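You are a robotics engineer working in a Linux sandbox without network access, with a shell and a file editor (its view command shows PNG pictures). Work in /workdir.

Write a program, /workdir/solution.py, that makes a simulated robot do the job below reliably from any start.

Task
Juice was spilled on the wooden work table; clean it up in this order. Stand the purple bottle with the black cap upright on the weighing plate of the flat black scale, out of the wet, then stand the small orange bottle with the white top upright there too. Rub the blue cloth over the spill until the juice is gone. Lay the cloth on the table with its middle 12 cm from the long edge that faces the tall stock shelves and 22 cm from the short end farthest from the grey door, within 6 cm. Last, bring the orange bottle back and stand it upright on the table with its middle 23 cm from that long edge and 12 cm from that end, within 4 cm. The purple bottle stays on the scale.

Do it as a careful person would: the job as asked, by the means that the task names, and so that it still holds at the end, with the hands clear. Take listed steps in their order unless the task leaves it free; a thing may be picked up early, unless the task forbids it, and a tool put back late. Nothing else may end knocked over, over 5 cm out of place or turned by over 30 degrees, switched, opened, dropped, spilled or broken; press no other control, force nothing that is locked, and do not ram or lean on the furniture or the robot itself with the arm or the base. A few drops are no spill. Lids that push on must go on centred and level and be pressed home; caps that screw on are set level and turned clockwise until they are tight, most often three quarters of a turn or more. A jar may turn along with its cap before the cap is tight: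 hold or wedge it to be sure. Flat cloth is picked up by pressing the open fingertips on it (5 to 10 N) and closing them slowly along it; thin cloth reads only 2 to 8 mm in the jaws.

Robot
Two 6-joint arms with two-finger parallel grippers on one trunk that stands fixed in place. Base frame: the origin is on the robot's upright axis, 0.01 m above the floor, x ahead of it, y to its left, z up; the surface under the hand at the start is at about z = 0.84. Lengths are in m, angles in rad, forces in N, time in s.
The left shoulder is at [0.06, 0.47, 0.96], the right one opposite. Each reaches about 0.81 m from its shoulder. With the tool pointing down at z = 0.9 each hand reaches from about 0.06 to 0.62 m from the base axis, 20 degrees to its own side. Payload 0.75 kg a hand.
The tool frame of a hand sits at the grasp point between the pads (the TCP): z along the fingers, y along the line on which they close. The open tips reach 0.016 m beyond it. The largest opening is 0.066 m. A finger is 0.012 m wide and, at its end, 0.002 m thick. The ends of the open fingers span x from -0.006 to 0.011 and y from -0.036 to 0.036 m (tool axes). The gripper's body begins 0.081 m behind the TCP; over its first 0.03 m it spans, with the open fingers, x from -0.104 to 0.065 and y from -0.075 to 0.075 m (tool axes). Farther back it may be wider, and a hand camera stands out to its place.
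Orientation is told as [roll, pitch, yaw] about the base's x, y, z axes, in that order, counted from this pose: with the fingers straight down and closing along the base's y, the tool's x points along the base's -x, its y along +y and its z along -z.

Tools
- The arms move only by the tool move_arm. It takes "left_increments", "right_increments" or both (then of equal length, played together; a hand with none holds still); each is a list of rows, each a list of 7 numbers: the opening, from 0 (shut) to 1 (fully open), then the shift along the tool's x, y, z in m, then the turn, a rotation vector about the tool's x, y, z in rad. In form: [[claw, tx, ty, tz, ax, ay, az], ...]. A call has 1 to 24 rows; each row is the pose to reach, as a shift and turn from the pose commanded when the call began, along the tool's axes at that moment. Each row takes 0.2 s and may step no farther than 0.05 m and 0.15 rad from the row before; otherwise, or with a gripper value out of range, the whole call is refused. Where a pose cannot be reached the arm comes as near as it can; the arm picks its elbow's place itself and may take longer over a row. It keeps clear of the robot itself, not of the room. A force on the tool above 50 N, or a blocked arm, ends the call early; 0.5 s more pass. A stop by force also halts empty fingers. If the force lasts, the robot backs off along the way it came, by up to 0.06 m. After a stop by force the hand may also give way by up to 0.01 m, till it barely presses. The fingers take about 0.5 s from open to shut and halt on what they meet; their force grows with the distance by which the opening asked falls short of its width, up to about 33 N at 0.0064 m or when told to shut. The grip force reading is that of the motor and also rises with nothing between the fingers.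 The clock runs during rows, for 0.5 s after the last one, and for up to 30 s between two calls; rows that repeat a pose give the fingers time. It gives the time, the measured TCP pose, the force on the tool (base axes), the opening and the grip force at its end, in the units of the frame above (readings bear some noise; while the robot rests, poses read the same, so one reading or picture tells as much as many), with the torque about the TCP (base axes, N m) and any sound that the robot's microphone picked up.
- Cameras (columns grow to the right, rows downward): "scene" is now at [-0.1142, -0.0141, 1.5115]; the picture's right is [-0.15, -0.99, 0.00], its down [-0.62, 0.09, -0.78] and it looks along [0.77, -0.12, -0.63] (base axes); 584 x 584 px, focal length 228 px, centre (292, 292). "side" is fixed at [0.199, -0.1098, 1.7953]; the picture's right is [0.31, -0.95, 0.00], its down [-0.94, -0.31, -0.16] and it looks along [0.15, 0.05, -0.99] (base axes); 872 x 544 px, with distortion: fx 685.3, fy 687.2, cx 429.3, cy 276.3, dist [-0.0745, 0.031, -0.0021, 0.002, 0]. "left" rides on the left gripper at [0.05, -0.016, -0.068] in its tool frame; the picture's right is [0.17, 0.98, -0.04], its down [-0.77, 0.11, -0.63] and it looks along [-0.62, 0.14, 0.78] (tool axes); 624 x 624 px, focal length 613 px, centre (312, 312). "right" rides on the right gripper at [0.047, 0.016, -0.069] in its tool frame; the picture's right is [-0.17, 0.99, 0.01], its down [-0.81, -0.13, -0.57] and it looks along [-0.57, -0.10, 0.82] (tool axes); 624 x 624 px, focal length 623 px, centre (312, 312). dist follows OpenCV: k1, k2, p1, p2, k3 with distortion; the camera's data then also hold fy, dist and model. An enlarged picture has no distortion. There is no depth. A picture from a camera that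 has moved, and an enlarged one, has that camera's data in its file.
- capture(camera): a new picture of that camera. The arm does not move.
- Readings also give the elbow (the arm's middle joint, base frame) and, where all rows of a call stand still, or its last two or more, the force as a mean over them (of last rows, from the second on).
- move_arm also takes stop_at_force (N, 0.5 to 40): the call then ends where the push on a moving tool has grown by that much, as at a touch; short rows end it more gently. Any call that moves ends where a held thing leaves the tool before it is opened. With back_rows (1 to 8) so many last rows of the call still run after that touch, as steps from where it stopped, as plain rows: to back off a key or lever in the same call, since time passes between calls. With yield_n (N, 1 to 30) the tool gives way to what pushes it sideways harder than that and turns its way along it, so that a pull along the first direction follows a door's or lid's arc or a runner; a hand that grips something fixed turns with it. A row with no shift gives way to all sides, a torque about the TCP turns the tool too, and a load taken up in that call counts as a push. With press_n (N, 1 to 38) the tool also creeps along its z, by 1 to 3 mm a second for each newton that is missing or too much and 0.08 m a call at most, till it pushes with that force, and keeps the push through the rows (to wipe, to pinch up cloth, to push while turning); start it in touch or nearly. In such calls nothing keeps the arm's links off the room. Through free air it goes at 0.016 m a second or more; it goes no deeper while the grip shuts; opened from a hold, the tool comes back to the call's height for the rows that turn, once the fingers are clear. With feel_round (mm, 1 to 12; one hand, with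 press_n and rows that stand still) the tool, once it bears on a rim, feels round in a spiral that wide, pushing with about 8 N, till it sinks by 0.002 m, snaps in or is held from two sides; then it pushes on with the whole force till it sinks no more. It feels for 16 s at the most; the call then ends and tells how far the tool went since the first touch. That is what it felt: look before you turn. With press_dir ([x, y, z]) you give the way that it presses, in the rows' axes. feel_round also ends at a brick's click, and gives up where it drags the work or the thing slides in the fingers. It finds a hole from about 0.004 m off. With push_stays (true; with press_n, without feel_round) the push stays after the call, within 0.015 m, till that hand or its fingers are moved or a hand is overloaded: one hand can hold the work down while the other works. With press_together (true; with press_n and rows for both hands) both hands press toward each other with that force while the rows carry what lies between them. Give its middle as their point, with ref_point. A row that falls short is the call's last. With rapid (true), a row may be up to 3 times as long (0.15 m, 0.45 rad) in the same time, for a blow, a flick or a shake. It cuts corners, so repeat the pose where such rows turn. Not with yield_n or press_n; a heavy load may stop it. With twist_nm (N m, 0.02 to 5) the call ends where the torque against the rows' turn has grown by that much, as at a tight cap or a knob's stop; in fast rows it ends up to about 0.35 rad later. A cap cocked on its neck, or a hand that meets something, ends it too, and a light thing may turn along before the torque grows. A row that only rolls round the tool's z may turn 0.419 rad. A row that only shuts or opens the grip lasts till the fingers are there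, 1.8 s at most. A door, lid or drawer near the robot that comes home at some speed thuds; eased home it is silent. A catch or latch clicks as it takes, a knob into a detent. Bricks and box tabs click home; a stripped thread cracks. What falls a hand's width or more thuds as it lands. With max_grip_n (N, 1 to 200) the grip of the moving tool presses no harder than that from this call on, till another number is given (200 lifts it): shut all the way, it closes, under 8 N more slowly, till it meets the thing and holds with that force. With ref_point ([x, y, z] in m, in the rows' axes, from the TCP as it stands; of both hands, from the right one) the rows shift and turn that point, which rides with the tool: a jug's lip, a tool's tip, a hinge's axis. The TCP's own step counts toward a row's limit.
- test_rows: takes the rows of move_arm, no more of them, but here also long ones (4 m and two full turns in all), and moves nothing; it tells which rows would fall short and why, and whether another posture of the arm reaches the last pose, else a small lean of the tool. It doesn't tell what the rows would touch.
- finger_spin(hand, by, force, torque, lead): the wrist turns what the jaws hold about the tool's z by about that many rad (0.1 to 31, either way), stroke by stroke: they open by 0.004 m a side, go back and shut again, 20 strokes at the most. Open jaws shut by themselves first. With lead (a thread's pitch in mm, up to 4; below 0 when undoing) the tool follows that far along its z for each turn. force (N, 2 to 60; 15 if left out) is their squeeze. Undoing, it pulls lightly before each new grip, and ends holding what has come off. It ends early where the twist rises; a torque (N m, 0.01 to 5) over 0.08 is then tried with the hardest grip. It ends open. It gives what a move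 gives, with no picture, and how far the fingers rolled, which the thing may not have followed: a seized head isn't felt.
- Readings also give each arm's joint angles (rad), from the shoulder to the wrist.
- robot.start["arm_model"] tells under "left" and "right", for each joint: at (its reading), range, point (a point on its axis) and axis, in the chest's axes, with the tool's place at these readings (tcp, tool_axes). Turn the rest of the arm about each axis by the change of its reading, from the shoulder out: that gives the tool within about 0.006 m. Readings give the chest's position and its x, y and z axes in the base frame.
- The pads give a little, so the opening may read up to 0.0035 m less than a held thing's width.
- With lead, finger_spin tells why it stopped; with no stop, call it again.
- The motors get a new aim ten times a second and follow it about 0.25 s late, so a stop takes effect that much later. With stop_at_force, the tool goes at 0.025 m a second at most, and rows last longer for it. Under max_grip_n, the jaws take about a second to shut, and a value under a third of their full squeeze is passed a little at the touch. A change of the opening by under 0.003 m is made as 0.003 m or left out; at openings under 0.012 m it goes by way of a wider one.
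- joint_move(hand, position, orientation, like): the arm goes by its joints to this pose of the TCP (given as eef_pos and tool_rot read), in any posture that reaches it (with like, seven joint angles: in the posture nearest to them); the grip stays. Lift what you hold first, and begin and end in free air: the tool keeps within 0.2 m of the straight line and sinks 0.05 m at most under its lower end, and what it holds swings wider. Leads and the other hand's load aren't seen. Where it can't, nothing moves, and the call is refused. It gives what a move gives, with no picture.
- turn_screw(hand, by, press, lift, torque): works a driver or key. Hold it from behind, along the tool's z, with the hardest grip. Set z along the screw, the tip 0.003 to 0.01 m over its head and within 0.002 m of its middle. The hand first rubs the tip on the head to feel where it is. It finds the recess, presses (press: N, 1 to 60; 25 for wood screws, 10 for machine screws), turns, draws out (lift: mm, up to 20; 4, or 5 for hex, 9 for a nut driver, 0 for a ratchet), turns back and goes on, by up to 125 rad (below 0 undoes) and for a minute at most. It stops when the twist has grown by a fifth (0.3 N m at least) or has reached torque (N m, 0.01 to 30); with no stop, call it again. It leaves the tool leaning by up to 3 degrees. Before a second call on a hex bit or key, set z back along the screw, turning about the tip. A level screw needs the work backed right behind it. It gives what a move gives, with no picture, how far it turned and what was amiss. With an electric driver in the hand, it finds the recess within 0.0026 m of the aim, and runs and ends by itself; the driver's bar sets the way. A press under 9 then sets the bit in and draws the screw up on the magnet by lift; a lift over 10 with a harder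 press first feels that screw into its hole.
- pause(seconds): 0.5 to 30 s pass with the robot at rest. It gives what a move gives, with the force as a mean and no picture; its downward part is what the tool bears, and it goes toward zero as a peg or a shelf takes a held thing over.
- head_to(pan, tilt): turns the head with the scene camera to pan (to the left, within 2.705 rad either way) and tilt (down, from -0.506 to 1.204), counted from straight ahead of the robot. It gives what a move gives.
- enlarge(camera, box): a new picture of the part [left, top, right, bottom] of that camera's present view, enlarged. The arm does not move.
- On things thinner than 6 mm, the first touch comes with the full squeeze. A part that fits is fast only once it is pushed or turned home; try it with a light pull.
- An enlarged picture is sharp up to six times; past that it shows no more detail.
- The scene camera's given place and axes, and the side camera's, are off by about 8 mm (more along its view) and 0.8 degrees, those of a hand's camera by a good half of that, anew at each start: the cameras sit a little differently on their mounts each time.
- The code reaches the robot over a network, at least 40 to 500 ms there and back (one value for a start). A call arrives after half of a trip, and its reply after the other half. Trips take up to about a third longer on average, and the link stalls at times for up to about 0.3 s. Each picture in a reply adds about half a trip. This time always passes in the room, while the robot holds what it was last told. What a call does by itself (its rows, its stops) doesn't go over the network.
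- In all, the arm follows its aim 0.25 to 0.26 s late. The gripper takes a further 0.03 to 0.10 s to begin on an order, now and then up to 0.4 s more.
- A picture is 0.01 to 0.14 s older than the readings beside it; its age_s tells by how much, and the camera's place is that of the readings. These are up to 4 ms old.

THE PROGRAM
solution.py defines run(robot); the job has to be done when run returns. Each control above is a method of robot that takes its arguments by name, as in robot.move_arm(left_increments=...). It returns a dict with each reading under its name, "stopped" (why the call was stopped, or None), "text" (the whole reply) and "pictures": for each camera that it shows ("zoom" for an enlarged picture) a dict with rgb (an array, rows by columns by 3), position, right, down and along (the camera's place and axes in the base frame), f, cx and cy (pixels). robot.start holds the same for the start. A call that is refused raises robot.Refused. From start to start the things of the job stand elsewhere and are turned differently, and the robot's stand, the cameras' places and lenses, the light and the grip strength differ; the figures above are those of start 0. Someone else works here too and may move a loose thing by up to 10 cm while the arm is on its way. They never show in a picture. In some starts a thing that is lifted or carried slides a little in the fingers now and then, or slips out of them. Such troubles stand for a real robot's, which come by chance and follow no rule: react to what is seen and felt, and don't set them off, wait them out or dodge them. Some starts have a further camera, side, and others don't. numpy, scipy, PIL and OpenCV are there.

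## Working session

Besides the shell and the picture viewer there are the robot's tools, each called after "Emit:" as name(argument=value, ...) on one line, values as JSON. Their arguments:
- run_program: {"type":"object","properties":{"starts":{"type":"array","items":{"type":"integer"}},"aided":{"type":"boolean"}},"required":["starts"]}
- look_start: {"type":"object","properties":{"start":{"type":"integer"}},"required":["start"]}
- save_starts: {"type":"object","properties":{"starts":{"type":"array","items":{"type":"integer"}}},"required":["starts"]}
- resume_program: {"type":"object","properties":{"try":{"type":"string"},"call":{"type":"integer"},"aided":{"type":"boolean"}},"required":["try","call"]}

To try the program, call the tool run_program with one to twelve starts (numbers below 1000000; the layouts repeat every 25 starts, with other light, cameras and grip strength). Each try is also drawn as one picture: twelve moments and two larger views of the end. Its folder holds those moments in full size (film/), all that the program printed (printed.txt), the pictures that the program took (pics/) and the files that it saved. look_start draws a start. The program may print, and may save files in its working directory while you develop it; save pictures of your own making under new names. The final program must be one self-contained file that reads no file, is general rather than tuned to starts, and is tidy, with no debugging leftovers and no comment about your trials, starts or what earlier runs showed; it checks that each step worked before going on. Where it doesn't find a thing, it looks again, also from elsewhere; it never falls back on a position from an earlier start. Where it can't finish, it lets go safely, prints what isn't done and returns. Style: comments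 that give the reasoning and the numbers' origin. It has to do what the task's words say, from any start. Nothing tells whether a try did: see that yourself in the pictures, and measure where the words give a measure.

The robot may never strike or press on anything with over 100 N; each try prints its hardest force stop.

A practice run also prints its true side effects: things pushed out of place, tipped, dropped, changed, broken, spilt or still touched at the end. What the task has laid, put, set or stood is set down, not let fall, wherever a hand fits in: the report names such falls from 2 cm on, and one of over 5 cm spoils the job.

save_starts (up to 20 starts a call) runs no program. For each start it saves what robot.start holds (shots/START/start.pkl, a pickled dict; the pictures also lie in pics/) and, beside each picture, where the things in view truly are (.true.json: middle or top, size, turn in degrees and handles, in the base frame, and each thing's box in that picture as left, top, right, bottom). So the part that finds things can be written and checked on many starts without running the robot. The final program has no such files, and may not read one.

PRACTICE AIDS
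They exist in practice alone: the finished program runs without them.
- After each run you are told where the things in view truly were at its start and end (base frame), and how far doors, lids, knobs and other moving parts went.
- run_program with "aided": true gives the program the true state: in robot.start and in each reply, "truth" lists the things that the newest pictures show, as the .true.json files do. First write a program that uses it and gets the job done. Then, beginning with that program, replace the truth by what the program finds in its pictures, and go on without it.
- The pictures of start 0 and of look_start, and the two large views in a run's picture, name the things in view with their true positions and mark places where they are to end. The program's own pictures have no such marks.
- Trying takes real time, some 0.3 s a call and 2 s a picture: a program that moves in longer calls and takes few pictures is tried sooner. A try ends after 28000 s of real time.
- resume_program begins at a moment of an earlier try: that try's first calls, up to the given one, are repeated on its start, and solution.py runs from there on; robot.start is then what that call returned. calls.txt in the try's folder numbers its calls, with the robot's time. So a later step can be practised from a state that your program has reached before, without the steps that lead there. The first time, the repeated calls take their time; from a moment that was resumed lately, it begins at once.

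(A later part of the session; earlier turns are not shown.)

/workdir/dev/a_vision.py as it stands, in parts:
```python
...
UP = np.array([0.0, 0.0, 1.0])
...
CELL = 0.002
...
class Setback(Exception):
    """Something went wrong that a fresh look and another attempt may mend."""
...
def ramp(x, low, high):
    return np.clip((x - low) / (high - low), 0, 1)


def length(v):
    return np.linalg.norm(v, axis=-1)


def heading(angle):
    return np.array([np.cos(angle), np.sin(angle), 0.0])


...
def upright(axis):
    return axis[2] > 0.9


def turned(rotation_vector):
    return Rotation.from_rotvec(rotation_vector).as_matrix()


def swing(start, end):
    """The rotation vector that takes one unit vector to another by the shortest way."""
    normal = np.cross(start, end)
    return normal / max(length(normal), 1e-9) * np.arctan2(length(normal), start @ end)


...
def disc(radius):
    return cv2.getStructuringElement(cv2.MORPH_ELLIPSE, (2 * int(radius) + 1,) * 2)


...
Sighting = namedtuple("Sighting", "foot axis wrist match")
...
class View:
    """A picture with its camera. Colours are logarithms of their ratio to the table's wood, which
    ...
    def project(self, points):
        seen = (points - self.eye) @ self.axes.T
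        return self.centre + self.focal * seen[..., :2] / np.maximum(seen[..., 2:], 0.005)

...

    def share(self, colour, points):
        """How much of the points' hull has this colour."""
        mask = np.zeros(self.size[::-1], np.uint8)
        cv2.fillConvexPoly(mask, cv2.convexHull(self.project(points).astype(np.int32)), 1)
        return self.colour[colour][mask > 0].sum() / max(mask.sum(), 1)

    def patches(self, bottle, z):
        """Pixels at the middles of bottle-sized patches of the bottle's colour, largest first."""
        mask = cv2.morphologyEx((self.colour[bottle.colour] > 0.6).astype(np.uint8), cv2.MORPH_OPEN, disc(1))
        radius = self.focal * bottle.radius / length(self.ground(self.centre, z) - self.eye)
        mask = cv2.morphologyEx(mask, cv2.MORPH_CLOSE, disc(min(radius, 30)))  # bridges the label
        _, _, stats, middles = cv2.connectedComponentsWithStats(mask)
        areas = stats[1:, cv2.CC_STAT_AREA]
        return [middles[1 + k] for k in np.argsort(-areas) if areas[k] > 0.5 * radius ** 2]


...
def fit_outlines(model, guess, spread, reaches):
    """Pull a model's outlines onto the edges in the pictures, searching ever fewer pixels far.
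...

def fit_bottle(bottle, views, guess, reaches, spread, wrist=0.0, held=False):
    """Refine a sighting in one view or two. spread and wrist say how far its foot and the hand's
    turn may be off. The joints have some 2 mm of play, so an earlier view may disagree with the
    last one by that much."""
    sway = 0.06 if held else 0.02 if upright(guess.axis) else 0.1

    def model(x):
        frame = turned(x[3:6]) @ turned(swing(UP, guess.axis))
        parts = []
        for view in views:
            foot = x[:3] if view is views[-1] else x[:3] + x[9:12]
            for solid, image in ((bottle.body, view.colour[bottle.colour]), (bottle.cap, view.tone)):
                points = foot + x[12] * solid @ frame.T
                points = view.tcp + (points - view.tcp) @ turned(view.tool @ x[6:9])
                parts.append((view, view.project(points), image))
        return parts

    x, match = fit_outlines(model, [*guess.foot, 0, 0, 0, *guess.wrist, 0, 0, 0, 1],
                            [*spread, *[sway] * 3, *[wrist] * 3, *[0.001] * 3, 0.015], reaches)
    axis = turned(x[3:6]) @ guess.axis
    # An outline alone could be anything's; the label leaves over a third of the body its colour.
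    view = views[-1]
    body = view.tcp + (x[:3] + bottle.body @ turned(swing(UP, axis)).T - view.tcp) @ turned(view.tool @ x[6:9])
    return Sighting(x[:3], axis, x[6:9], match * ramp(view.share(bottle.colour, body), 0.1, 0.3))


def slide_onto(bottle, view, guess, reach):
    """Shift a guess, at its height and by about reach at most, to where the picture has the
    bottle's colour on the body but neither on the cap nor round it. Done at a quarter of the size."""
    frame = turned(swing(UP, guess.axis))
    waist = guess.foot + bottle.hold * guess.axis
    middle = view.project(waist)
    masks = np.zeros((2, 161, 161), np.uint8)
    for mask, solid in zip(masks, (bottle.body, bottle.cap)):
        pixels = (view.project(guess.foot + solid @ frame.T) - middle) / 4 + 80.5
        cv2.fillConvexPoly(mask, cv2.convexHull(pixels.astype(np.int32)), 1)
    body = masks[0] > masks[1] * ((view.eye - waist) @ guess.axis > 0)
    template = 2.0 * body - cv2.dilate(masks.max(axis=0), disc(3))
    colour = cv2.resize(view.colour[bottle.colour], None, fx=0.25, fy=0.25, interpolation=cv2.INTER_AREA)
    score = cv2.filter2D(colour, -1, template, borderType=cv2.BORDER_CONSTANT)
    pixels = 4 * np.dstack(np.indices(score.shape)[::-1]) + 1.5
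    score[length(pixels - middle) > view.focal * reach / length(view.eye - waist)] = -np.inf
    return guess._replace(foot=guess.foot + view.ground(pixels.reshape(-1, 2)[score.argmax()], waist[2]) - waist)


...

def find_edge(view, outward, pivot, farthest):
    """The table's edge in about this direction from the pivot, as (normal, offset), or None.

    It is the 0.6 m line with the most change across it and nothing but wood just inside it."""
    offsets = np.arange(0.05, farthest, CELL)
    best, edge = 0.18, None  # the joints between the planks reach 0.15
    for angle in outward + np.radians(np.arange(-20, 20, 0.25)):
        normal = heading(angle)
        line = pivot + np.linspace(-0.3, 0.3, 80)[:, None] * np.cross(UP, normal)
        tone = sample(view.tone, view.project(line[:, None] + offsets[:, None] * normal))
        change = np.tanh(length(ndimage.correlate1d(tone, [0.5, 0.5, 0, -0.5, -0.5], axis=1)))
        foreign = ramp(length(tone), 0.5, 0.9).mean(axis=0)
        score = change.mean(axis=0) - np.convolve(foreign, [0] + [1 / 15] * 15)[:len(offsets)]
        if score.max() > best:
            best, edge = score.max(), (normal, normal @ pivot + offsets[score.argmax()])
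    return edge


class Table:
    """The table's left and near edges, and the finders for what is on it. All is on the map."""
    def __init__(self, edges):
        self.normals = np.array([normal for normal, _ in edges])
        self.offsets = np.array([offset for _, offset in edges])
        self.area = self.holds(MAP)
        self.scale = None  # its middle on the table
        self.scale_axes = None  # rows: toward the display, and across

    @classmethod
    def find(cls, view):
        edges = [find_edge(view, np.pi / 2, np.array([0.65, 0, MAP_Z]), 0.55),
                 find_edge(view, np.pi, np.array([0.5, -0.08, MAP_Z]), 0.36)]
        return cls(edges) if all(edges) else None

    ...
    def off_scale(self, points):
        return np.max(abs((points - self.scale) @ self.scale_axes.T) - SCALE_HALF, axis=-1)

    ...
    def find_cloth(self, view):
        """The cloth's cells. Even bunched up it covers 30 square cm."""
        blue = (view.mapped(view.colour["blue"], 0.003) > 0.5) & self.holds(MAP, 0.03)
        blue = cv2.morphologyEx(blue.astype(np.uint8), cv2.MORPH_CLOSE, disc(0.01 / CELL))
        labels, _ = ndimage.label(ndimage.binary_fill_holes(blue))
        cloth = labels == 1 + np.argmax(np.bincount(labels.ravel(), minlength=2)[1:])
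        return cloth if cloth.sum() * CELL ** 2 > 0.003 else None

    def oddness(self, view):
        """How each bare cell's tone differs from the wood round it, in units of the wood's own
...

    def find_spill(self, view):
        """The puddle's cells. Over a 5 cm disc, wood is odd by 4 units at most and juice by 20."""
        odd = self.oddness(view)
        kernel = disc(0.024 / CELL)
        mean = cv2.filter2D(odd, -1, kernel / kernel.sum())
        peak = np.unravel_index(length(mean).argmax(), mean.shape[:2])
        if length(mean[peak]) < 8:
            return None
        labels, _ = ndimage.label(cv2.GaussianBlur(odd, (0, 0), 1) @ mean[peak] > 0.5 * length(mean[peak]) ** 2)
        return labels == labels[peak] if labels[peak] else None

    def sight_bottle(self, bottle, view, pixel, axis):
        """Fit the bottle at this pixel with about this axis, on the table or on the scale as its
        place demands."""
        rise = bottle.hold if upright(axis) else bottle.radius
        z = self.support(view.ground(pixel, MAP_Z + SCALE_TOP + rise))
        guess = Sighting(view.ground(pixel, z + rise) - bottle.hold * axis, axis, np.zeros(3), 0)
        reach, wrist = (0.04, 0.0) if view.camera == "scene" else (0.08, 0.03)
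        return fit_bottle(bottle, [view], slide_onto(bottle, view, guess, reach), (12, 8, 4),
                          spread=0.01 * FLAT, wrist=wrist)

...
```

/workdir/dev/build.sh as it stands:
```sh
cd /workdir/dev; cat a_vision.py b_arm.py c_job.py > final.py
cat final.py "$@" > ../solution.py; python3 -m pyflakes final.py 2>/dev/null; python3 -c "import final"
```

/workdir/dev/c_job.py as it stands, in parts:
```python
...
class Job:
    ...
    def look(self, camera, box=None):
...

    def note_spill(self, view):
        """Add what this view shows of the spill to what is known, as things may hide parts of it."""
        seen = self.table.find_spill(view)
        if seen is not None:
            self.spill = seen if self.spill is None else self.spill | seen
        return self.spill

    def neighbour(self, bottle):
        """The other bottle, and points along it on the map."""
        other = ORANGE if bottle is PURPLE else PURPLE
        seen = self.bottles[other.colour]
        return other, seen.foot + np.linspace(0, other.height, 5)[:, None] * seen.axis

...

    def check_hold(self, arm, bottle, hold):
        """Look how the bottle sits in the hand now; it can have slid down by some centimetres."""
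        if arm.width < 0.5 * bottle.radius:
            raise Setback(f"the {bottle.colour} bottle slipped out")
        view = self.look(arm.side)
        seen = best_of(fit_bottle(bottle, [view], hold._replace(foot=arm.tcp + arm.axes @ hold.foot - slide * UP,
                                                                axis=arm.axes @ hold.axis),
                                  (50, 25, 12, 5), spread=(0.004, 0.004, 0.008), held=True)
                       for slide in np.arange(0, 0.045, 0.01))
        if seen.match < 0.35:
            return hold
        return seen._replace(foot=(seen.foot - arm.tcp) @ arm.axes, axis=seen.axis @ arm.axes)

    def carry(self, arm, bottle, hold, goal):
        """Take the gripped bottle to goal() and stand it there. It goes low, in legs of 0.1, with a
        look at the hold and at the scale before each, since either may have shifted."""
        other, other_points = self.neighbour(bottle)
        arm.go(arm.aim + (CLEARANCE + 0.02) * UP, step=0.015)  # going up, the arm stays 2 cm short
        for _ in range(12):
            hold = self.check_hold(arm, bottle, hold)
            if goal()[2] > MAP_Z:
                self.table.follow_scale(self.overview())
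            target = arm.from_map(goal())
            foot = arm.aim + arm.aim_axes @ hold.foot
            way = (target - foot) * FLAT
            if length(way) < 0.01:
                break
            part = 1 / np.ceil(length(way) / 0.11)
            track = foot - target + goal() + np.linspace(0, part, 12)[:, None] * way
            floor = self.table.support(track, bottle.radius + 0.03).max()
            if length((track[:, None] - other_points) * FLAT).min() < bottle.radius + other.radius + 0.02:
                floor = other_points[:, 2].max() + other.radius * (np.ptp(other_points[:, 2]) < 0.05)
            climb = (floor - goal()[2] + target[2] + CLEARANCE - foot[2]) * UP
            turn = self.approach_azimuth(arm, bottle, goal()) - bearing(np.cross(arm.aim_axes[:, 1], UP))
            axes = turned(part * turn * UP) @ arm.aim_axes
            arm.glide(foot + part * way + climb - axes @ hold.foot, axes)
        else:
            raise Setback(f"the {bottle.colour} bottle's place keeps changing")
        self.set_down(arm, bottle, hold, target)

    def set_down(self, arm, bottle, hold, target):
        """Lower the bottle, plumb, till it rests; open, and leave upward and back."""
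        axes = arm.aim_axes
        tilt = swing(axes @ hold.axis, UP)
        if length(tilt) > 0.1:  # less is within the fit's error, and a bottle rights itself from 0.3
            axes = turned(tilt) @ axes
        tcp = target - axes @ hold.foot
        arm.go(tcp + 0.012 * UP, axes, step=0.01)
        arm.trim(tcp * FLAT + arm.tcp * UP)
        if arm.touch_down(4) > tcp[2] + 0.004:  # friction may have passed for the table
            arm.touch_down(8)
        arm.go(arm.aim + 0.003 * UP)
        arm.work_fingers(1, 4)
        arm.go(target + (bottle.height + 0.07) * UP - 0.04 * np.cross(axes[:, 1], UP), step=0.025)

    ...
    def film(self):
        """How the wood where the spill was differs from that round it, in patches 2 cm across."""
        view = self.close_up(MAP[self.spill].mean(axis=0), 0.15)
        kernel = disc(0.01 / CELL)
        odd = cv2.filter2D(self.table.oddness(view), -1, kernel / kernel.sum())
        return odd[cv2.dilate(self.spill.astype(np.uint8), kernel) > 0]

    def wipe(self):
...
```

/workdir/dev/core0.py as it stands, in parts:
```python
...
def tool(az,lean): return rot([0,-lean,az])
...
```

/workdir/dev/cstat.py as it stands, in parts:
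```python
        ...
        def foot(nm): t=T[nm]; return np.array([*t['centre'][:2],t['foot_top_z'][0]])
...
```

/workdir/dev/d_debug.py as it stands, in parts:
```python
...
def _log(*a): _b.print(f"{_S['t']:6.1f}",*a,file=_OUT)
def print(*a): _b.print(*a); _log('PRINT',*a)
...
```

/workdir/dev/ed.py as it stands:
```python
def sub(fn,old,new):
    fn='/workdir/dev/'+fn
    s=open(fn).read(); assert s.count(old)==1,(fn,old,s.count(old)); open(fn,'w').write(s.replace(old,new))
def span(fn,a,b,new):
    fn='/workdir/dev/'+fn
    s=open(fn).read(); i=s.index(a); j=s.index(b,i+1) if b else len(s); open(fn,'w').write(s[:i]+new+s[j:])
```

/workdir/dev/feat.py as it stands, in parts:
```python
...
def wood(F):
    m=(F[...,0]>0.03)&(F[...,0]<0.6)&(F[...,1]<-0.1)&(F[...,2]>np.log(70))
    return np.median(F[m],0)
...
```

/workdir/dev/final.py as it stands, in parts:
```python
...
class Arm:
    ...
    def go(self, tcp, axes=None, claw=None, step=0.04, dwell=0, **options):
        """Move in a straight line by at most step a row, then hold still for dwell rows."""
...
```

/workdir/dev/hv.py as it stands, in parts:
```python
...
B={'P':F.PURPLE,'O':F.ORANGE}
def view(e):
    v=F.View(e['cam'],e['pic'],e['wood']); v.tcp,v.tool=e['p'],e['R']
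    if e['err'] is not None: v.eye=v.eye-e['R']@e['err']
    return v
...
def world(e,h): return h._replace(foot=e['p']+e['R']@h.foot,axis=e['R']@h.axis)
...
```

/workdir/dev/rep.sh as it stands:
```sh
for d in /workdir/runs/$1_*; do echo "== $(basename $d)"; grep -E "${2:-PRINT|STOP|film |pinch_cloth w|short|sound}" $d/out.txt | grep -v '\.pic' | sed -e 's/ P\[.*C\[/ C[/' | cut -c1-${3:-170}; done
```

View /workdir/dev/o.png

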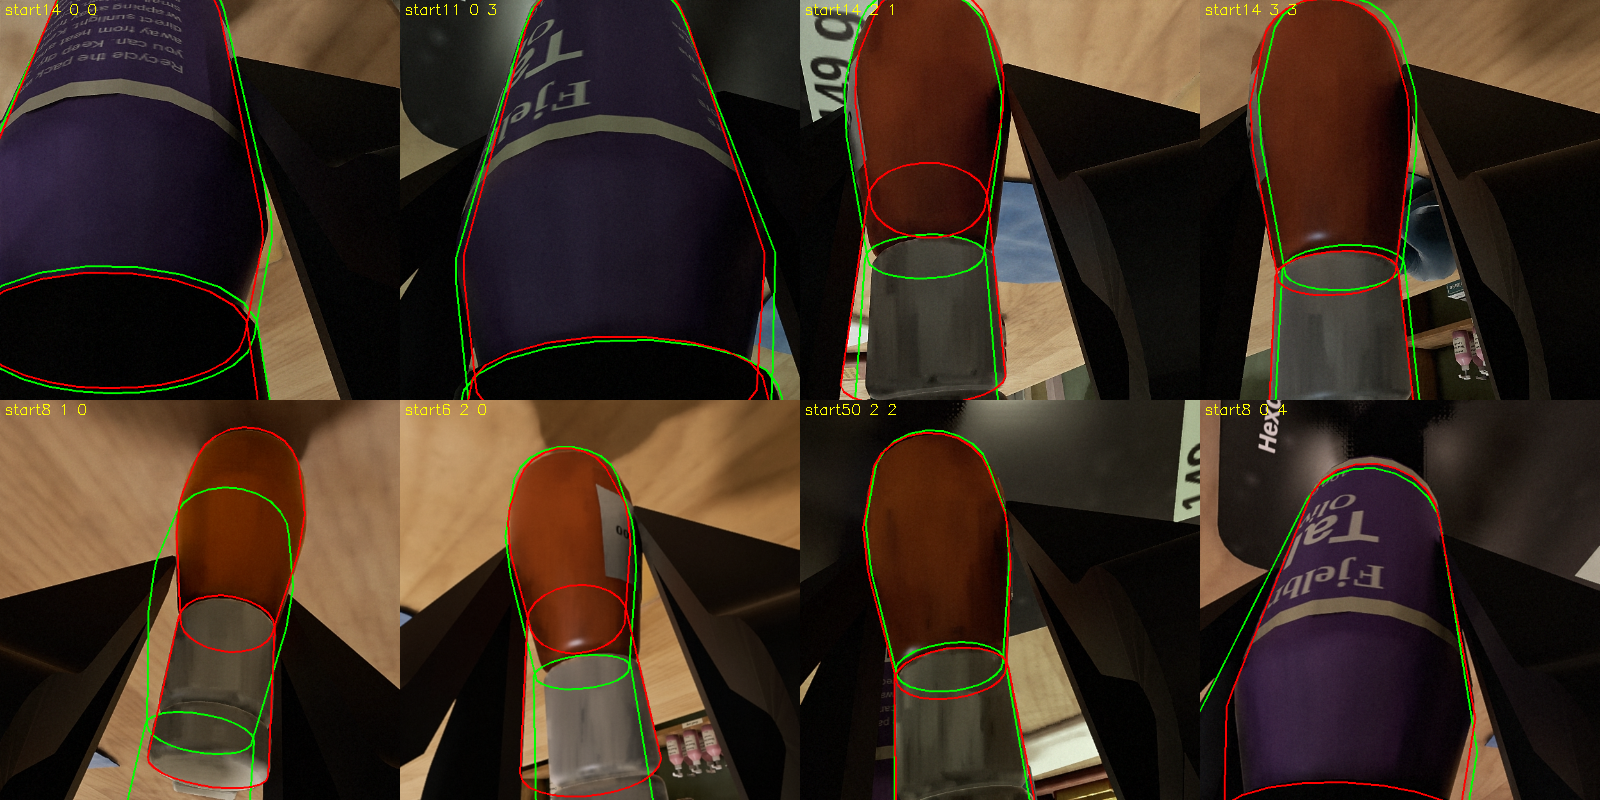

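```bash
cd /workdir/dev && cat > t_h2.py <<'EOF'
from hv import *
from multiprocessing import Pool
def overlap(b,v,s):
    fr=F.turned(F.swing(F.UP,s.axis)); M=[]
    for solid in (b.body,b.cap):
        p=s.foot+solid@fr.T; p=v.tcp+(p-v.tcp)@F.turned(v.tool@s.wrist)
        m=np.zeros(v.size[::-1],np.uint8); cv2.fillConvexPoly(m,cv2.convexHull(v.project(p).astype(np.int32)),1); M.append(m>0)
    body=M[0]&~M[1]; c=v.colour[b.colour]
    return c[body].sum()/(body.sum()+c[~body].sum())
def one(s):
    b=B[s['b']]; out=[]
    for e in (s['pics'][0],s['pics'][-1]):
        v=view(e); h=world(e,F.Sighting(*s['hold']))
        t=e['truth']['talc bottle' if s['b']=='P' else 'guest shampoo bottle']
        sl=np.arange(-0.015,0.05,0.003); o=[overlap(b,v,h._replace(foot=h.foot-x*F.UP)) for x in sl]
        fs=[F.fit_bottle(b,[v],h._replace(foot=h.foot-x*F.UP),(50,25,12,5),spread=(0.004,0.004,0.008),held=True) for x in np.arange(0,0.045,0.01)]
        f=max(fs,key=lambda f:overlap(b,v,f))
        out.append(f"true{(h.foot[2]-t['foot_top_z'][0])*1000:3.0f} 1d{sl[np.argmax(o)]*1000:3.0f} {o[5]:.2f}>{max(o):.2f} fit{(h.foot-f.foot)[2]*1000:3.0f} a{F.length(f.axis-h.axis):.2f} {overlap(b,v,f):.2f}")
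    return f"{s['name'][5:]:3s}{s['b']} "+' | '.join(out)
if __name__=='__main__':
    for r in Pool(2).map(one,[s for s in S if s['pics']]): print(r)
EOF
python3 t_h2.py
```

```text
0  P true  0 1d -0 0.78>0.78 fit -1 a0.00 0.83 | true  0 1d -0 0.79>0.79 fit -1 a0.00 0.84
0  O true  3 1d -0 0.40>0.40 fit  1 a0.03 0.43 | true  2 1d -0 0.35>0.35 fit  2 a0.03 0.38
0  O true -2 1d -3 0.54>0.55 fit -2 a0.01 0.57 | true -0 1d -0 0.69>0.69 fit -0 a0.02 0.73
0  O true -2 1d -0 0.76>0.76 fit -1 a0.02 0.80 | true -3 1d -0 0.76>0.76 fit -1 a0.04 0.80
10 P true  0 1d -0 0.76>0.76 fit  2 a0.04 0.83 | true  1 1d -0 0.78>0.78 fit  2 a0.03 0.82
10 O true -1 1d -0 0.72>0.72 fit -0 a0.02 0.82 | true -2 1d -0 0.57>0.57 fit -0 a0.03 0.62
10 O true  3 1d -3 0.49>0.50 fit -2 a0.03 0.51 | true  3 1d -3 0.81>0.81 fit -2 a0.03 0.85
10 O true  3 1d -3 0.74>0.76 fit -2 a0.01 0.90 | true  4 1d -3 0.76>0.76 fit -1 a0.01 0.88
11 P true -4 1d -0 0.84>0.84 fit -0 a0.01 0.85 | true  0 1d -0 0.82>0.82 fit  2 a0.03 0.85
11 O true -0 1d -0 0.75>0.75 fit -0 a0.02 0.77 | true -4 1d -3 0.62>0.63 fit -1 a0.02 0.66
11 O true -5 1d -0 0.39>0.39 fit -1 a0.04 0.44 | true  0 1d -3 0.37>0.37 fit -1 a0.03 0.41
11 O true  2 1d -0 0.40>0.40 fit -0 a0.01 0.42 | true -4 1d -0 0.41>0.41 fit  0 a0.02 0.41
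4  P true  9 1d 12 0.56>0.74 fit  9 a0.03 0.77 | true 11 1d 12 0.57>0.78 fit  9 a0.03 0.82
4  O true  1 1d -0 0.75>0.75 fit -0 a0.04 0.78 | true -0 1d -0 0.69>0.69 fit -0 a0.03 0.72
4  O true  1 1d -3 0.46>0.46 fit -2 a0.04 0.53 | true -1 1d -0 0.67>0.67 fit -2 a0.04 0.82
4  O true -1 1d -0 0.69>0.69 fit -2 a0.05 0.86 | true  1 1d -0 0.52>0.52 fit -2 a0.06 0.63
6  P true  2 1d -0 0.77>0.77 fit -0 a0.01 0.77 | true  1 1d -0 0.77>0.77 fit  0 a0.01 0.78
6  O true  2 1d -0 0.37>0.37 fit -0 a0.03 0.38 | true  1 1d -0 0.30>0.30 fit -1 a0.04 0.30
6  O true  2 1d -0 0.48>0.48 fit -6 a0.17 0.49 | true  1 1d -0 0.64>0.64 fit -0 a0.04 0.65
6  O true -1 1d -3 0.64>0.65 fit -2 a0.10 0.75 | true  1 1d -3 0.61>0.63 fit -2 a0.08 0.72
8  P true  6 1d -0 0.77>0.77 fit  7 a0.03 0.81 | true 10 1d  6 0.69>0.73 fit  8 a0.04 0.78
8  O true 21 1d 24 0.32>0.62 fit 21 a0.03 0.72 | true 23 1d 24 0.31>0.63 fit 20 a0.05 0.72
8  O true  1 1d -3 0.37>0.37 fit -3 a0.10 0.37 | true  1 1d -0 0.73>0.73 fit -2 a0.04 0.76
8  O true  1 1d -0 0.72>0.72 fit -1 a0.02 0.78 | true  2 1d -0 0.67>0.67 fit -0 a0.01 0.72
12 P true  2 1d -3 0.77>0.78 fit  1 a0.03 0.81 | true  2 1d -0 0.77>0.77 fit  0 a0.01 0.79
12 O true -0 1d -0 0.49>0.49 fit -1 a0.02 0.52 | true -0 1d -0 0.41>0.41 fit -5 a0.10 0.43
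12 O true  2 1d -3 0.52>0.53 fit -5 a0.13 0.54 | true -0 1d -3 0.75>0.76 fit -2 a0.04 0.81
12 O true -1 1d -0 0.73>0.73 fit -1 a0.04 0.88 | true  2 1d -0 0.68>0.68 fit -1 a0.04 0.80
13 P true  1 1d -6 0.81>0.81 fit  4 a0.04 0.77 | true  1 1d -3 0.79>0.79 fit  5 a0.04 0.72
13 O true  1 1d -3 0.35>0.37 fit -1 a0.04 0.42 | true  2 1d -3 0.29>0.31 fit -1 a0.04 0.35
13 O true -1 1d -0 0.72>0.72 fit -1 a0.03 0.75 | true -0 1d -0 0.75>0.75 fit -1 a0.05 0.80
13 O true -2 1d -3 0.68>0.70 fit -2 a0.02 0.77 | true -4 1d -3 0.63>0.64 fit -2 a0.01 0.68
14 P true  0 1d -0 0.81>0.81 fit  1 a0.02 0.85 | true  1 1d -0 0.80>0.80 fit -1 a0.02 0.83
14 O true  2 1d -0 0.59>0.59 fit -1 a0.04 0.60 | true  2 1d -0 0.51>0.51 fit -0 a0.04 0.51
14 O true -1 1d -0 0.77>0.77 fit -5 a0.11 0.74 | true -1 1d -0 0.76>0.76 fit -1 a0.02 0.77
14 O true  0 1d -0 0.72>0.72 fit -1 a0.02 0.76 | true -1 1d -0 0.74>0.74 fit -1 a0.01 0.79
14 O true  1 1d -0 0.61>0.61 fit -2 a0.04 0.63 | true  1 1d -0 0.59>0.59 fit -2 a0.04 0.60
26 P true -2 1d -0 0.79>0.79 fit  1 a0.04 0.84 | true -1 1d -0 0.79>0.79 fit -0 a0.04 0.83
26 O true -2 1d -3 0.62>0.65 fit -2 a0.03 0.66 | true -2 1d -3 0.53>0.55 fit -1 a0.03 0.56
26 O true -1 1d -0 0.49>0.49 fit -0 a0.01 0.49 | true -3 1d -0 0.71>0.71 fit -0 a0.03 0.72
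26 O true -3 1d -0 0.60>0.60 fit  2 a0.01 0.69 | true  0 1d -0 0.56>0.56 fit  1 a0.02 0.67
27 P true  4 1d -3 0.86>0.86 fit  3 a0.03 0.87 | true  3 1d  6 0.85>0.85 fit  1 a0.01 0.87
27 O true  0 1d -0 0.77>0.77 fit -1 a0.06 0.79 | true -7 1d -3 0.72>0.73 fit -1 a0.07 0.76
27 O true -8 1d -6 0.69>0.73 fit -3 a0.06 0.80 | true -0 1d -3 0.70>0.73 fit -2 a0.04 0.79
30 P true  0 1d -0 0.80>0.80 fit -1 a0.00 0.85 | true  1 1d -0 0.80>0.80 fit -1 a0.01 0.83
30 O true  2 1d -0 0.67>0.67 fit -0 a0.06 0.70 | true  3 1d -0 0.72>0.72 fit -0 a0.05 0.74
30 O true  1 1d -0 0.71>0.71 fit -1 a0.01 0.81 | true -0 1d -0 0.63>0.63 fit -1 a0.01 0.69
32 P true -1 1d -3 0.78>0.80 fit -1 a0.01 0.84 | true  0 1d -0 0.77>0.77 fit  0 a0.02 0.83
32 O true -2 1d -3 0.72>0.74 fit -2 a0.06 0.75 | true  0 1d -3 0.76>0.77 fit -1 a0.02 0.78
32 O true  1 1d -0 0.61>0.61 fit -1 a0.01 0.67 | true -1 1d -0 0.66>0.66 fit -1 a0.00 0.72
34 P true  1 1d -0 0.80>0.80 fit  3 a0.04 0.85 | true  1 1d -0 0.78>0.78 fit  3 a0.04 0.83
34 O true -1 1d -0 0.67>0.67 fit -1 a0.01 0.70 | true -2 1d -3 0.60>0.61 fit -1 a0.03 0.62
34 O true  1 1d -0 0.53>0.53 fit -3 a0.10 0.53 | true  4 1d  3 0.71>0.75 fit  3 a0.01 0.77
34 O true -1 1d -0 0.76>0.76 fit -1 a0.05 0.79 | true -0 1d -3 0.69>0.69 fit -1 a0.03 0.75
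39 P true  1 1d -0 0.81>0.81 fit  2 a0.03 0.85 | true  1 1d -0 0.78>0.78 fit  1 a0.01 0.83
39 O true -0 1d -3 0.66>0.69 fit -2 a0.05 0.72 | true -1 1d -3 0.59>0.61 fit -2 a0.05 0.63
39 O true  0 1d -0 0.84>0.84 fit  0 a0.02 0.87 | true -0 1d -0 0.84>0.84 fit -0 a0.02 0.87
39 O true  1 1d -0 0.87>0.87 fit -0 a0.01 0.87 | true -1 1d -0 0.85>0.85 fit  0 a0.02 0.86
50 P true  2 1d -0 0.77>0.77 fit  0 a0.01 0.80 | true  2 1d -0 0.70>0.70 fit  1 a0.01 0.74
50 O true  0 1d -3 0.41>0.44 fit -2 a0.04 0.46 | true -2 1d -3 0.39>0.41 fit -2 a0.04 0.44
50 O true -1 1d -3 0.60>0.60 fit -6 a0.11 0.62 | true -1 1d -0 0.67>0.67 fit -2 a0.02 0.70
50 O true -1 1d -3 0.75>0.76 fit -1 a0.06 0.82 | true -3 1d -3 0.68>0.69 fit -2 a0.07 0.74
```

```bash
cd /workdir/dev && cp final.py final_016.py && python3 - <<'EOF'
from ed import *
span('a_vision.py','    def share(self, colour, points):','    def patches(','''    def hull(self, points):
        """The pixels that a convex thing with these corners covers."""
        mask = np.zeros(self.size[::-1], np.uint8)
        return cv2.fillConvexPoly(mask, cv2.convexHull(self.project(points).astype(np.int32)), 1) > 0

    def share(self, colour, points):
        """How much of the points' hull has this colour."""
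        hull = self.hull(points)
        return self.colour[colour][hull].sum() / max(hull.sum(), 1)

''')
span('a_vision.py','def fit_bottle(','def slide_onto(','''def posed(solid, seen, view):
    """A part of a sighted bottle, where the view's camera has it, given the hand's true turn."""
    points = seen.foot + solid @ turned(swing(UP, seen.axis)).T
    return view.tcp + (points - view.tcp) @ turned(view.tool @ seen.wrist)


def fit_bottle(bottle, views, guess, reaches, spread, wrist=0.0):
    """Refine a sighting in one view or two. spread and wrist say how far its foot and the hand's
    turn may be off. The joints have some 2 mm of play, so an earlier view may disagree with the
    last one by that much."""
    def sighting(x):
        return Sighting(x[:3], turned(x[3:6]) @ guess.axis, x[6:9], 0)

    def model(x):
        seen, play, size = sighting(x), x[9:12], x[12]
        return [(view, view.project(posed(size * solid, seen, view) + play * (view is not views[-1])), image)
                for view in views
                for solid, image in ((bottle.body, view.colour[bottle.colour]), (bottle.cap, view.tone))]

    sway = 0.02 if upright(guess.axis) else 0.1
    x, match = fit_outlines(model, [*guess.foot, 0, 0, 0, *guess.wrist, 0, 0, 0, 1],
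                            [*spread, *[sway] * 3, *[wrist] * 3, *[0.001] * 3, 0.015], reaches)
    # An outline alone could be anything's; the label leaves over a third of the body its colour.
    seen, view = sighting(x), views[-1]
    return seen._replace(match=match * ramp(view.share(bottle.colour, posed(bottle.body, seen, view)), 0.1, 0.3))


def overlap(bottle, view, seen):
    """How well the bottle's colour covers its body, less the cap in front, and nothing else (0 to 1)."""
    body = view.hull(posed(bottle.body, seen, view)) & ~view.hull(posed(bottle.cap, seen, view))
    colour = view.colour[bottle.colour]
    return colour[body].sum() / max(body.sum() + colour[~body].sum(), 1)


''')
span('c_job.py','    def check_hold(','    def carry(','''    def check_hold(self, arm, bottle, hold):
        """Look how far the bottle has slid along its axis; a grip can give by some centimetres."""
        if arm.width < 0.5 * bottle.radius:
            raise Setback(f"the {bottle.colour} bottle slipped out")
        view = self.look(arm.side)

        def fit(foot):
            return overlap(bottle, view, hold._replace(foot=arm.tcp + arm.axes @ foot, axis=arm.axes @ hold.axis))

        foot = max((hold.foot - slide * hold.axis for slide in np.arange(0, 0.05, 0.003)), key=fit)
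        return hold._replace(foot=foot) if fit(foot) > fit(hold.foot) + 0.03 else hold  # 1 cm gains 0.15

''')
sub('c_job.py','''        axes = arm.aim_axes
        tilt = swing(axes @ hold.axis, UP)
        if length(tilt) > 0.1:  # less is within the fit's error, and a bottle rights itself from 0.3
            axes = turned(tilt) @ axes
        tcp = target - axes @ hold.foot
        arm.go(tcp + 0.012 * UP, axes, step=0.01)
''','''        tcp = target - arm.aim_axes @ hold.foot
        arm.go(tcp + 0.012 * UP, step=0.01)
''')
sub('c_job.py','"""Lower the bottle, plumb, till it rests; open, and leave upward and back."""','"""Lower the bottle till it rests; open, and leave upward and back."""')
sub('c_job.py','0.04 * np.cross(axes[:, 1], UP), step=0.025)','0.04 * np.cross(arm.aim_axes[:, 1], UP), step=0.025)')

span('a_vision.py','    def find_spill(','    def sight_bottle(','''    def find_spill(self, view):
        """The puddle's cells. Over a 5 cm disc, wood is odd by 4 units, a shadow's fringe by 7 and
        juice by 15 or more. So the oddest tone ever seen is the juice's, and only that one counts."""
        odd = self.oddness(view)
        means = averaged(odd, 0.024).reshape(-1, 3)
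        self.juice = max(self.juice, means[length(means).argmax()], key=length)
        if length(self.juice) < 8:
            return None
        return largest_patch(averaged(odd, 0.004) @ self.juice > 0.5 * length(self.juice) ** 2, 0.0006)

''')
sub('a_vision.py','''        self.scale_axes = None  # rows: toward the display, and across
''','''        self.scale_axes = None  # rows: toward the display, and across
        self.juice = np.zeros(3)  # its oddness
''')
sub('a_vision.py','''        labels, _ = ndimage.label(ndimage.binary_fill_holes(blue))
        cloth = labels == 1 + np.argmax(np.bincount(labels.ravel(), minlength=2)[1:])
        return cloth if cloth.sum() * CELL ** 2 > 0.003 else None
''','''        return largest_patch(ndimage.binary_fill_holes(blue), 0.003)
''')
sub('a_vision.py','''def find_edge(view,''','''def averaged(cells, radius):
    """A map's mean over a disc round each cell."""
    kernel = disc(radius / CELL)
    return cv2.filter2D(cells, -1, kernel / kernel.sum())


def largest_patch(cells, least_area):
    labels, _ = ndimage.label(cells)
    patch = labels == 1 + np.argmax(np.bincount(labels.ravel(), minlength=2)[1:])
    return patch if patch.sum() * CELL ** 2 > least_area else None


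def find_edge(view,''')
sub('c_job.py','''        kernel = disc(0.01 / CELL)
        odd = cv2.filter2D(self.table.oddness(view), -1, kernel / kernel.sum())
        return odd[cv2.dilate(self.spill.astype(np.uint8), kernel) > 0]
''','''        return averaged(self.table.oddness(view), 0.01)[ndimage.binary_dilation(self.spill, disc(0.01 / CELL))]
''')
span('c_job.py','    def note_spill(','    def neighbour(','''    def note_spill(self, view):
        """Things may hide parts of the spill, so sightings that overlap are joined."""
        seen = self.table.find_spill(view)
        if seen is not None:
            self.spill = seen | self.spill if self.spill is not None and self.spill[seen].any() else seen
        return self.spill

''')
EOF
sh build.sh d_debug.py
cat > t_sp4.py <<'EOF'
import sys,ds,numpy as np,cv2
import final as F
from multiprocessing import Pool
import glob,pickle
def one(d):
    L=pickle.load(open(d+'/log.pkl','rb')); tb=None; wood=None; out=[]; m0=None
    for i,e in enumerate(L):
        if e['cam']!='scene' or not e['tag'].startswith('overview') or 'carry' in e['tag'] or 'relay' in e['tag']: continue
        v=F.View('scene',e['pic'],wood); wood=v.wood
        if tb is None: tb=F.Table.find(v)
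        m=tb.find_spill(v); odd=tb.oddness(v)
        p=F.largest_patch(F.averaged(odd,0.004)@tb.juice>0.5*F.length(tb.juice)**2,-1)
        out.append(f"{p.sum()*0.04:.0f}")
    return f"{d[14:]} |j|={F.length(tb.juice):.0f} {' '.join(out)}"
for r in Pool(2).map(one,sorted(glob.glob(f'/workdir/runs/{sys.argv[1]}_*'))): print(r)
EOF
time python3 t_sp4.py '01[016]'
```

```text
010_start0 |j|=38 41 40 41 41 41 40 29 36
010_start3 |j|=21 45 45 45 45 45 45 34 34 34 34 0 0 0 0 0 0
011_start0 |j|=38 41 40 41 41 40 41 34 36 36 36 13 0 0 0 0 0 0
011_start10 |j|=53 41 41 41 41 41 41 32 34 34 34 7 0 0 0 0 0 0
011_start11 |j|=26 17 17 17 16 30 30 30 30 30 31 0 0 0 0 0 0
011_start4 |j|=27 23 23 23 23 33 32 32 32 32 32 0 0 0 0 0 0 0 0
011_start6 |j|=27 32 32 32 31 31 31 31 31 31 32 1 0 0 0 0 0 0
011_start8 |j|=53 13 13 13 13 34 34 33 34 34 33 2 0 0 0 0 0 0 0
016_start12 |j|=32 46 45 45 45 45 46 46 35 38 38 38 14 0 0 0 0 0 0 0
016_start13 |j|=23 41 41 40 41 40 40 40 27 29 29 30 0 0 0 0 0 0 0 0 0
016_start14 |j|=27 40 40 40 40 40 40 40 28 31 30 30 5 0 0 0 0 0 0 0 0
016_start26 |j|=34 41 41 41 41 41 42 42 31 33 33 33 1 0 0 0 0 0 0 0 0
016_start27 |j|=35 32 32 32 32 32 32 32 32 32 32 7 0 0 0 0 0 0 0 0
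016_start30 |j|=25 40 40 40 40 40 40 39 30 30 30 0 0 0 0 0 0 0 0 0 0
016_start32 |j|=15 29 29 28 29 29 28 28 28 28 28 0 0 0 0 0 0 0 0 0
016_start34 |j|=19 31 31 31 31 31 31 31 29 30 30 30 0 0 0 0 0 0 0 0 0
016_start39 |j|=37 40 40 40 40 40 40 40 29 32 32 32 1 0 0 0 0 0 0 0
016_start50 |j|=33 44 44 44 44 44 44 44 44 34 34 34 2 0 0 0 0 0 0 0 0
real	1m2.556s
user	1m56.624s
sys	0m2.067s
```

```bash
cd /workdir/dev && sh rep.sh '01[16]' 'PRINT|STOP' | grep -v 'job is done'; for d in ../runs/01[16]_*; do grep -B8 -A3 'held up' $d/out.txt | cut -c1-200; done
```

```text
== 011_start0
== 011_start10
 208.4 .mv l work_fingers<pinch_cloth<wipe 22 [ 0.478 -0.018  0.875] w 0.0123  C[0.474 -0.018]/0.61 STOP stopped in row 18 (left hand): the held thing left the tool; the 
== 011_start11
 270.6 .mv l work_fingers<pinch_cloth<wipe 22 [0.512 0.008 0.863] w 0.0067  C[0.533 0.007]/0.73 STOP stopped in row 19 (left hand): the held thing left the tool; the comm
== 011_start4
== 011_start6
== 011_start8
 191.0 .mv l work_fingers<pinch_cloth<wipe 22 [0.455 0.038 0.866] w 0.0146  C[0.454 0.031]/0.81 STOP stopped in row 16 (left hand): the held thing left the tool; the comm
 207.9 .mv l work_fingers<pinch_cloth<wipe 22 [0.461 0.035 0.866] w 0.0078  C[0.455 0.025]/0.67 STOP stopped in row 18 (left hand): the held thing left the tool; the comm
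== 016_start12
== 016_start13
 293.4 .mv l work_fingers<pinch_cloth<wipe 22 [ 0.465 -0.025  0.87 ] w 0.0395  C[0.461 -0.015]/0.7 STOP stopped in row 9 (left hand): the held thing left the tool; the co
== 016_start14
 207.3 .mv l work_fingers<pinch_cloth<wipe 22 [ 0.455 -0.014  0.866] w 0.0154  C[0.451 -0.020]/0.69 STOP stopped in row 16 (left hand): the held thing left the tool; the 
 337.5 PRINT Trying again: the hand is held up on its way
== 016_start26
== 016_start27
 185.6 .mv l work_fingers<pinch_cloth<wipe 22 [ 0.461 -0.023  0.871] w 0.0155  C[0.467 -0.017]/0.78 STOP stopped in row 16 (left hand): the held thing left the tool; the 
== 016_start30
== 016_start32
== 016_start34
== 016_start39
== 016_start50
 281.7 .mv l work_fingers<pinch_cloth<wipe 22 [0.502 0.085 0.857] w 0.004  C[0.496 0.094]/0.81 STOP stopped in row 20 (left hand): the held thing left the tool; the comma
 331.4 check_hold foot[0.01  0.    0.036] axis[-0.28 -0.   -0.96] wrist[-0.01 -0.01  0.  ] m=0.61 kept=False base[ 0.369 -0.154  0.888] P[0.417 -0.293 0.863]/0 O[0.365 -0.152 0.899]/1 C[0.472 0.176]/0
 333.8 .mv r glide<carry<move_bottle 8 [ 0.379 -0.05   0.924] w 0.0318  P[0.417 -0.293 0.863]/0 O[0.377 -0.048 0.897]/1 C[0.472 0.176]/0.5  
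 333.8 .pic 73 right check_hold<carry<move_bottle
 333.8 check_hold foot[ 0.006 -0.001  0.037] axis[-0.24  0.01 -0.97] wrist[-0.01 -0.01  0.  ] m=0.62 kept=False base[ 0.384 -0.047  0.888] P[0.417 -0.293 0.863]/0 O[0.377 -0.048 0.897]/1 C[0.472 0.176
 336.3 .mv r glide<carry<move_bottle 8 [0.384 0.05  0.904] w 0.0318  P[0.417 -0.293 0.863]/0 O[0.383 0.051 0.877]/1 C[0.472 0.176]/0.5  
 336.3 .pic 74 right check_hold<carry<move_bottle
 336.3 check_hold foot[ 0.007 -0.001  0.041] axis[-0.13  0.03 -0.99] wrist[-0.01 -0.01  0.  ] m=0.58 kept=False base[0.388 0.055 0.863] P[0.417 -0.293 0.863]/0 O[0.383 0.052 0.877]/1 C[0.472 0.176]/0.
 337.5 .mv r set_down<carry<move_bottle 2 [0.379 0.045 0.889] w 0.0318  P[0.417 -0.293 0.863]/0 O[0.379 0.048 0.858]/13 C[0.472 0.176]/0.5  
 337.5 PRINT Trying again: the hand is held up on its way
 339.7 .mv r touch_down<let_go<free_hands 8 [0.38  0.046 0.875] w 0.0318  P[0.417 -0.293 0.863]/0 O[0.380 0.049 0.844]/12 C[0.472 0.176]/0.5  
 341.0 .mv r touch_down<let_go<free_hands 4 [0.38  0.046 0.875] w 0.0318  P[0.417 -0.293 0.863]/0 O[0.380 0.049 0.844]/12 C[0.472 0.176]/0.5  
 343.6 .mv r work_fingers<let_go<free_hands 5 [0.38  0.046 0.875] w 0.0656  P[0.417 -0.293 0.863]/0 O[0.375 0.042 0.845]/0 C[0.472 0.176]/0.5  
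```

```bash
cd /workdir/dev && cat > d_stale.py <<'EOF'


# ---- test only: the first sighting of each thing is made stale, as if it had been moved since
_done=set()
def _shift(key):
    if key in _done: return None
    _done.add(key)
    rng=_S.setdefault('rng',np.random.default_rng(int(_S['job'].head.wood.sum()*1000)))
    d=rng.choice([0.025,0.04,0.06,0.09])*heading(rng.uniform(0,6.28)); _log('PRINT stale',key,d); return d
_fb=Job.find_bottle
def _find_bottle(self,b):
    s=_fb(self,b)
    if _sys._getframe(1).f_code.co_name=='stand' and self.table.off_scale(s.foot)>0:
        d=_shift(b.colour)
        if d is not None: return s._replace(foot=s.foot+d)
    return s
Job.find_bottle=_find_bottle
_fc=Job.find_cloth
def _find_cloth(self):
    c=_fc(self); d=_shift('cloth')
    return c if d is None else np.roll(c,(-(d[:2]/CELL)).astype(int),(0,1))
Job.find_cloth=_find_cloth
_ca=Job.carry
def _carry(self,*a):
    d=_shift('scale')
    if d is not None: self.table.scale=self.table.scale+d
    return _ca(self,*a)
Job.carry=_carry
EOF
sh build.sh d_debug.py d_stale.py
```

```text
(no output)
```

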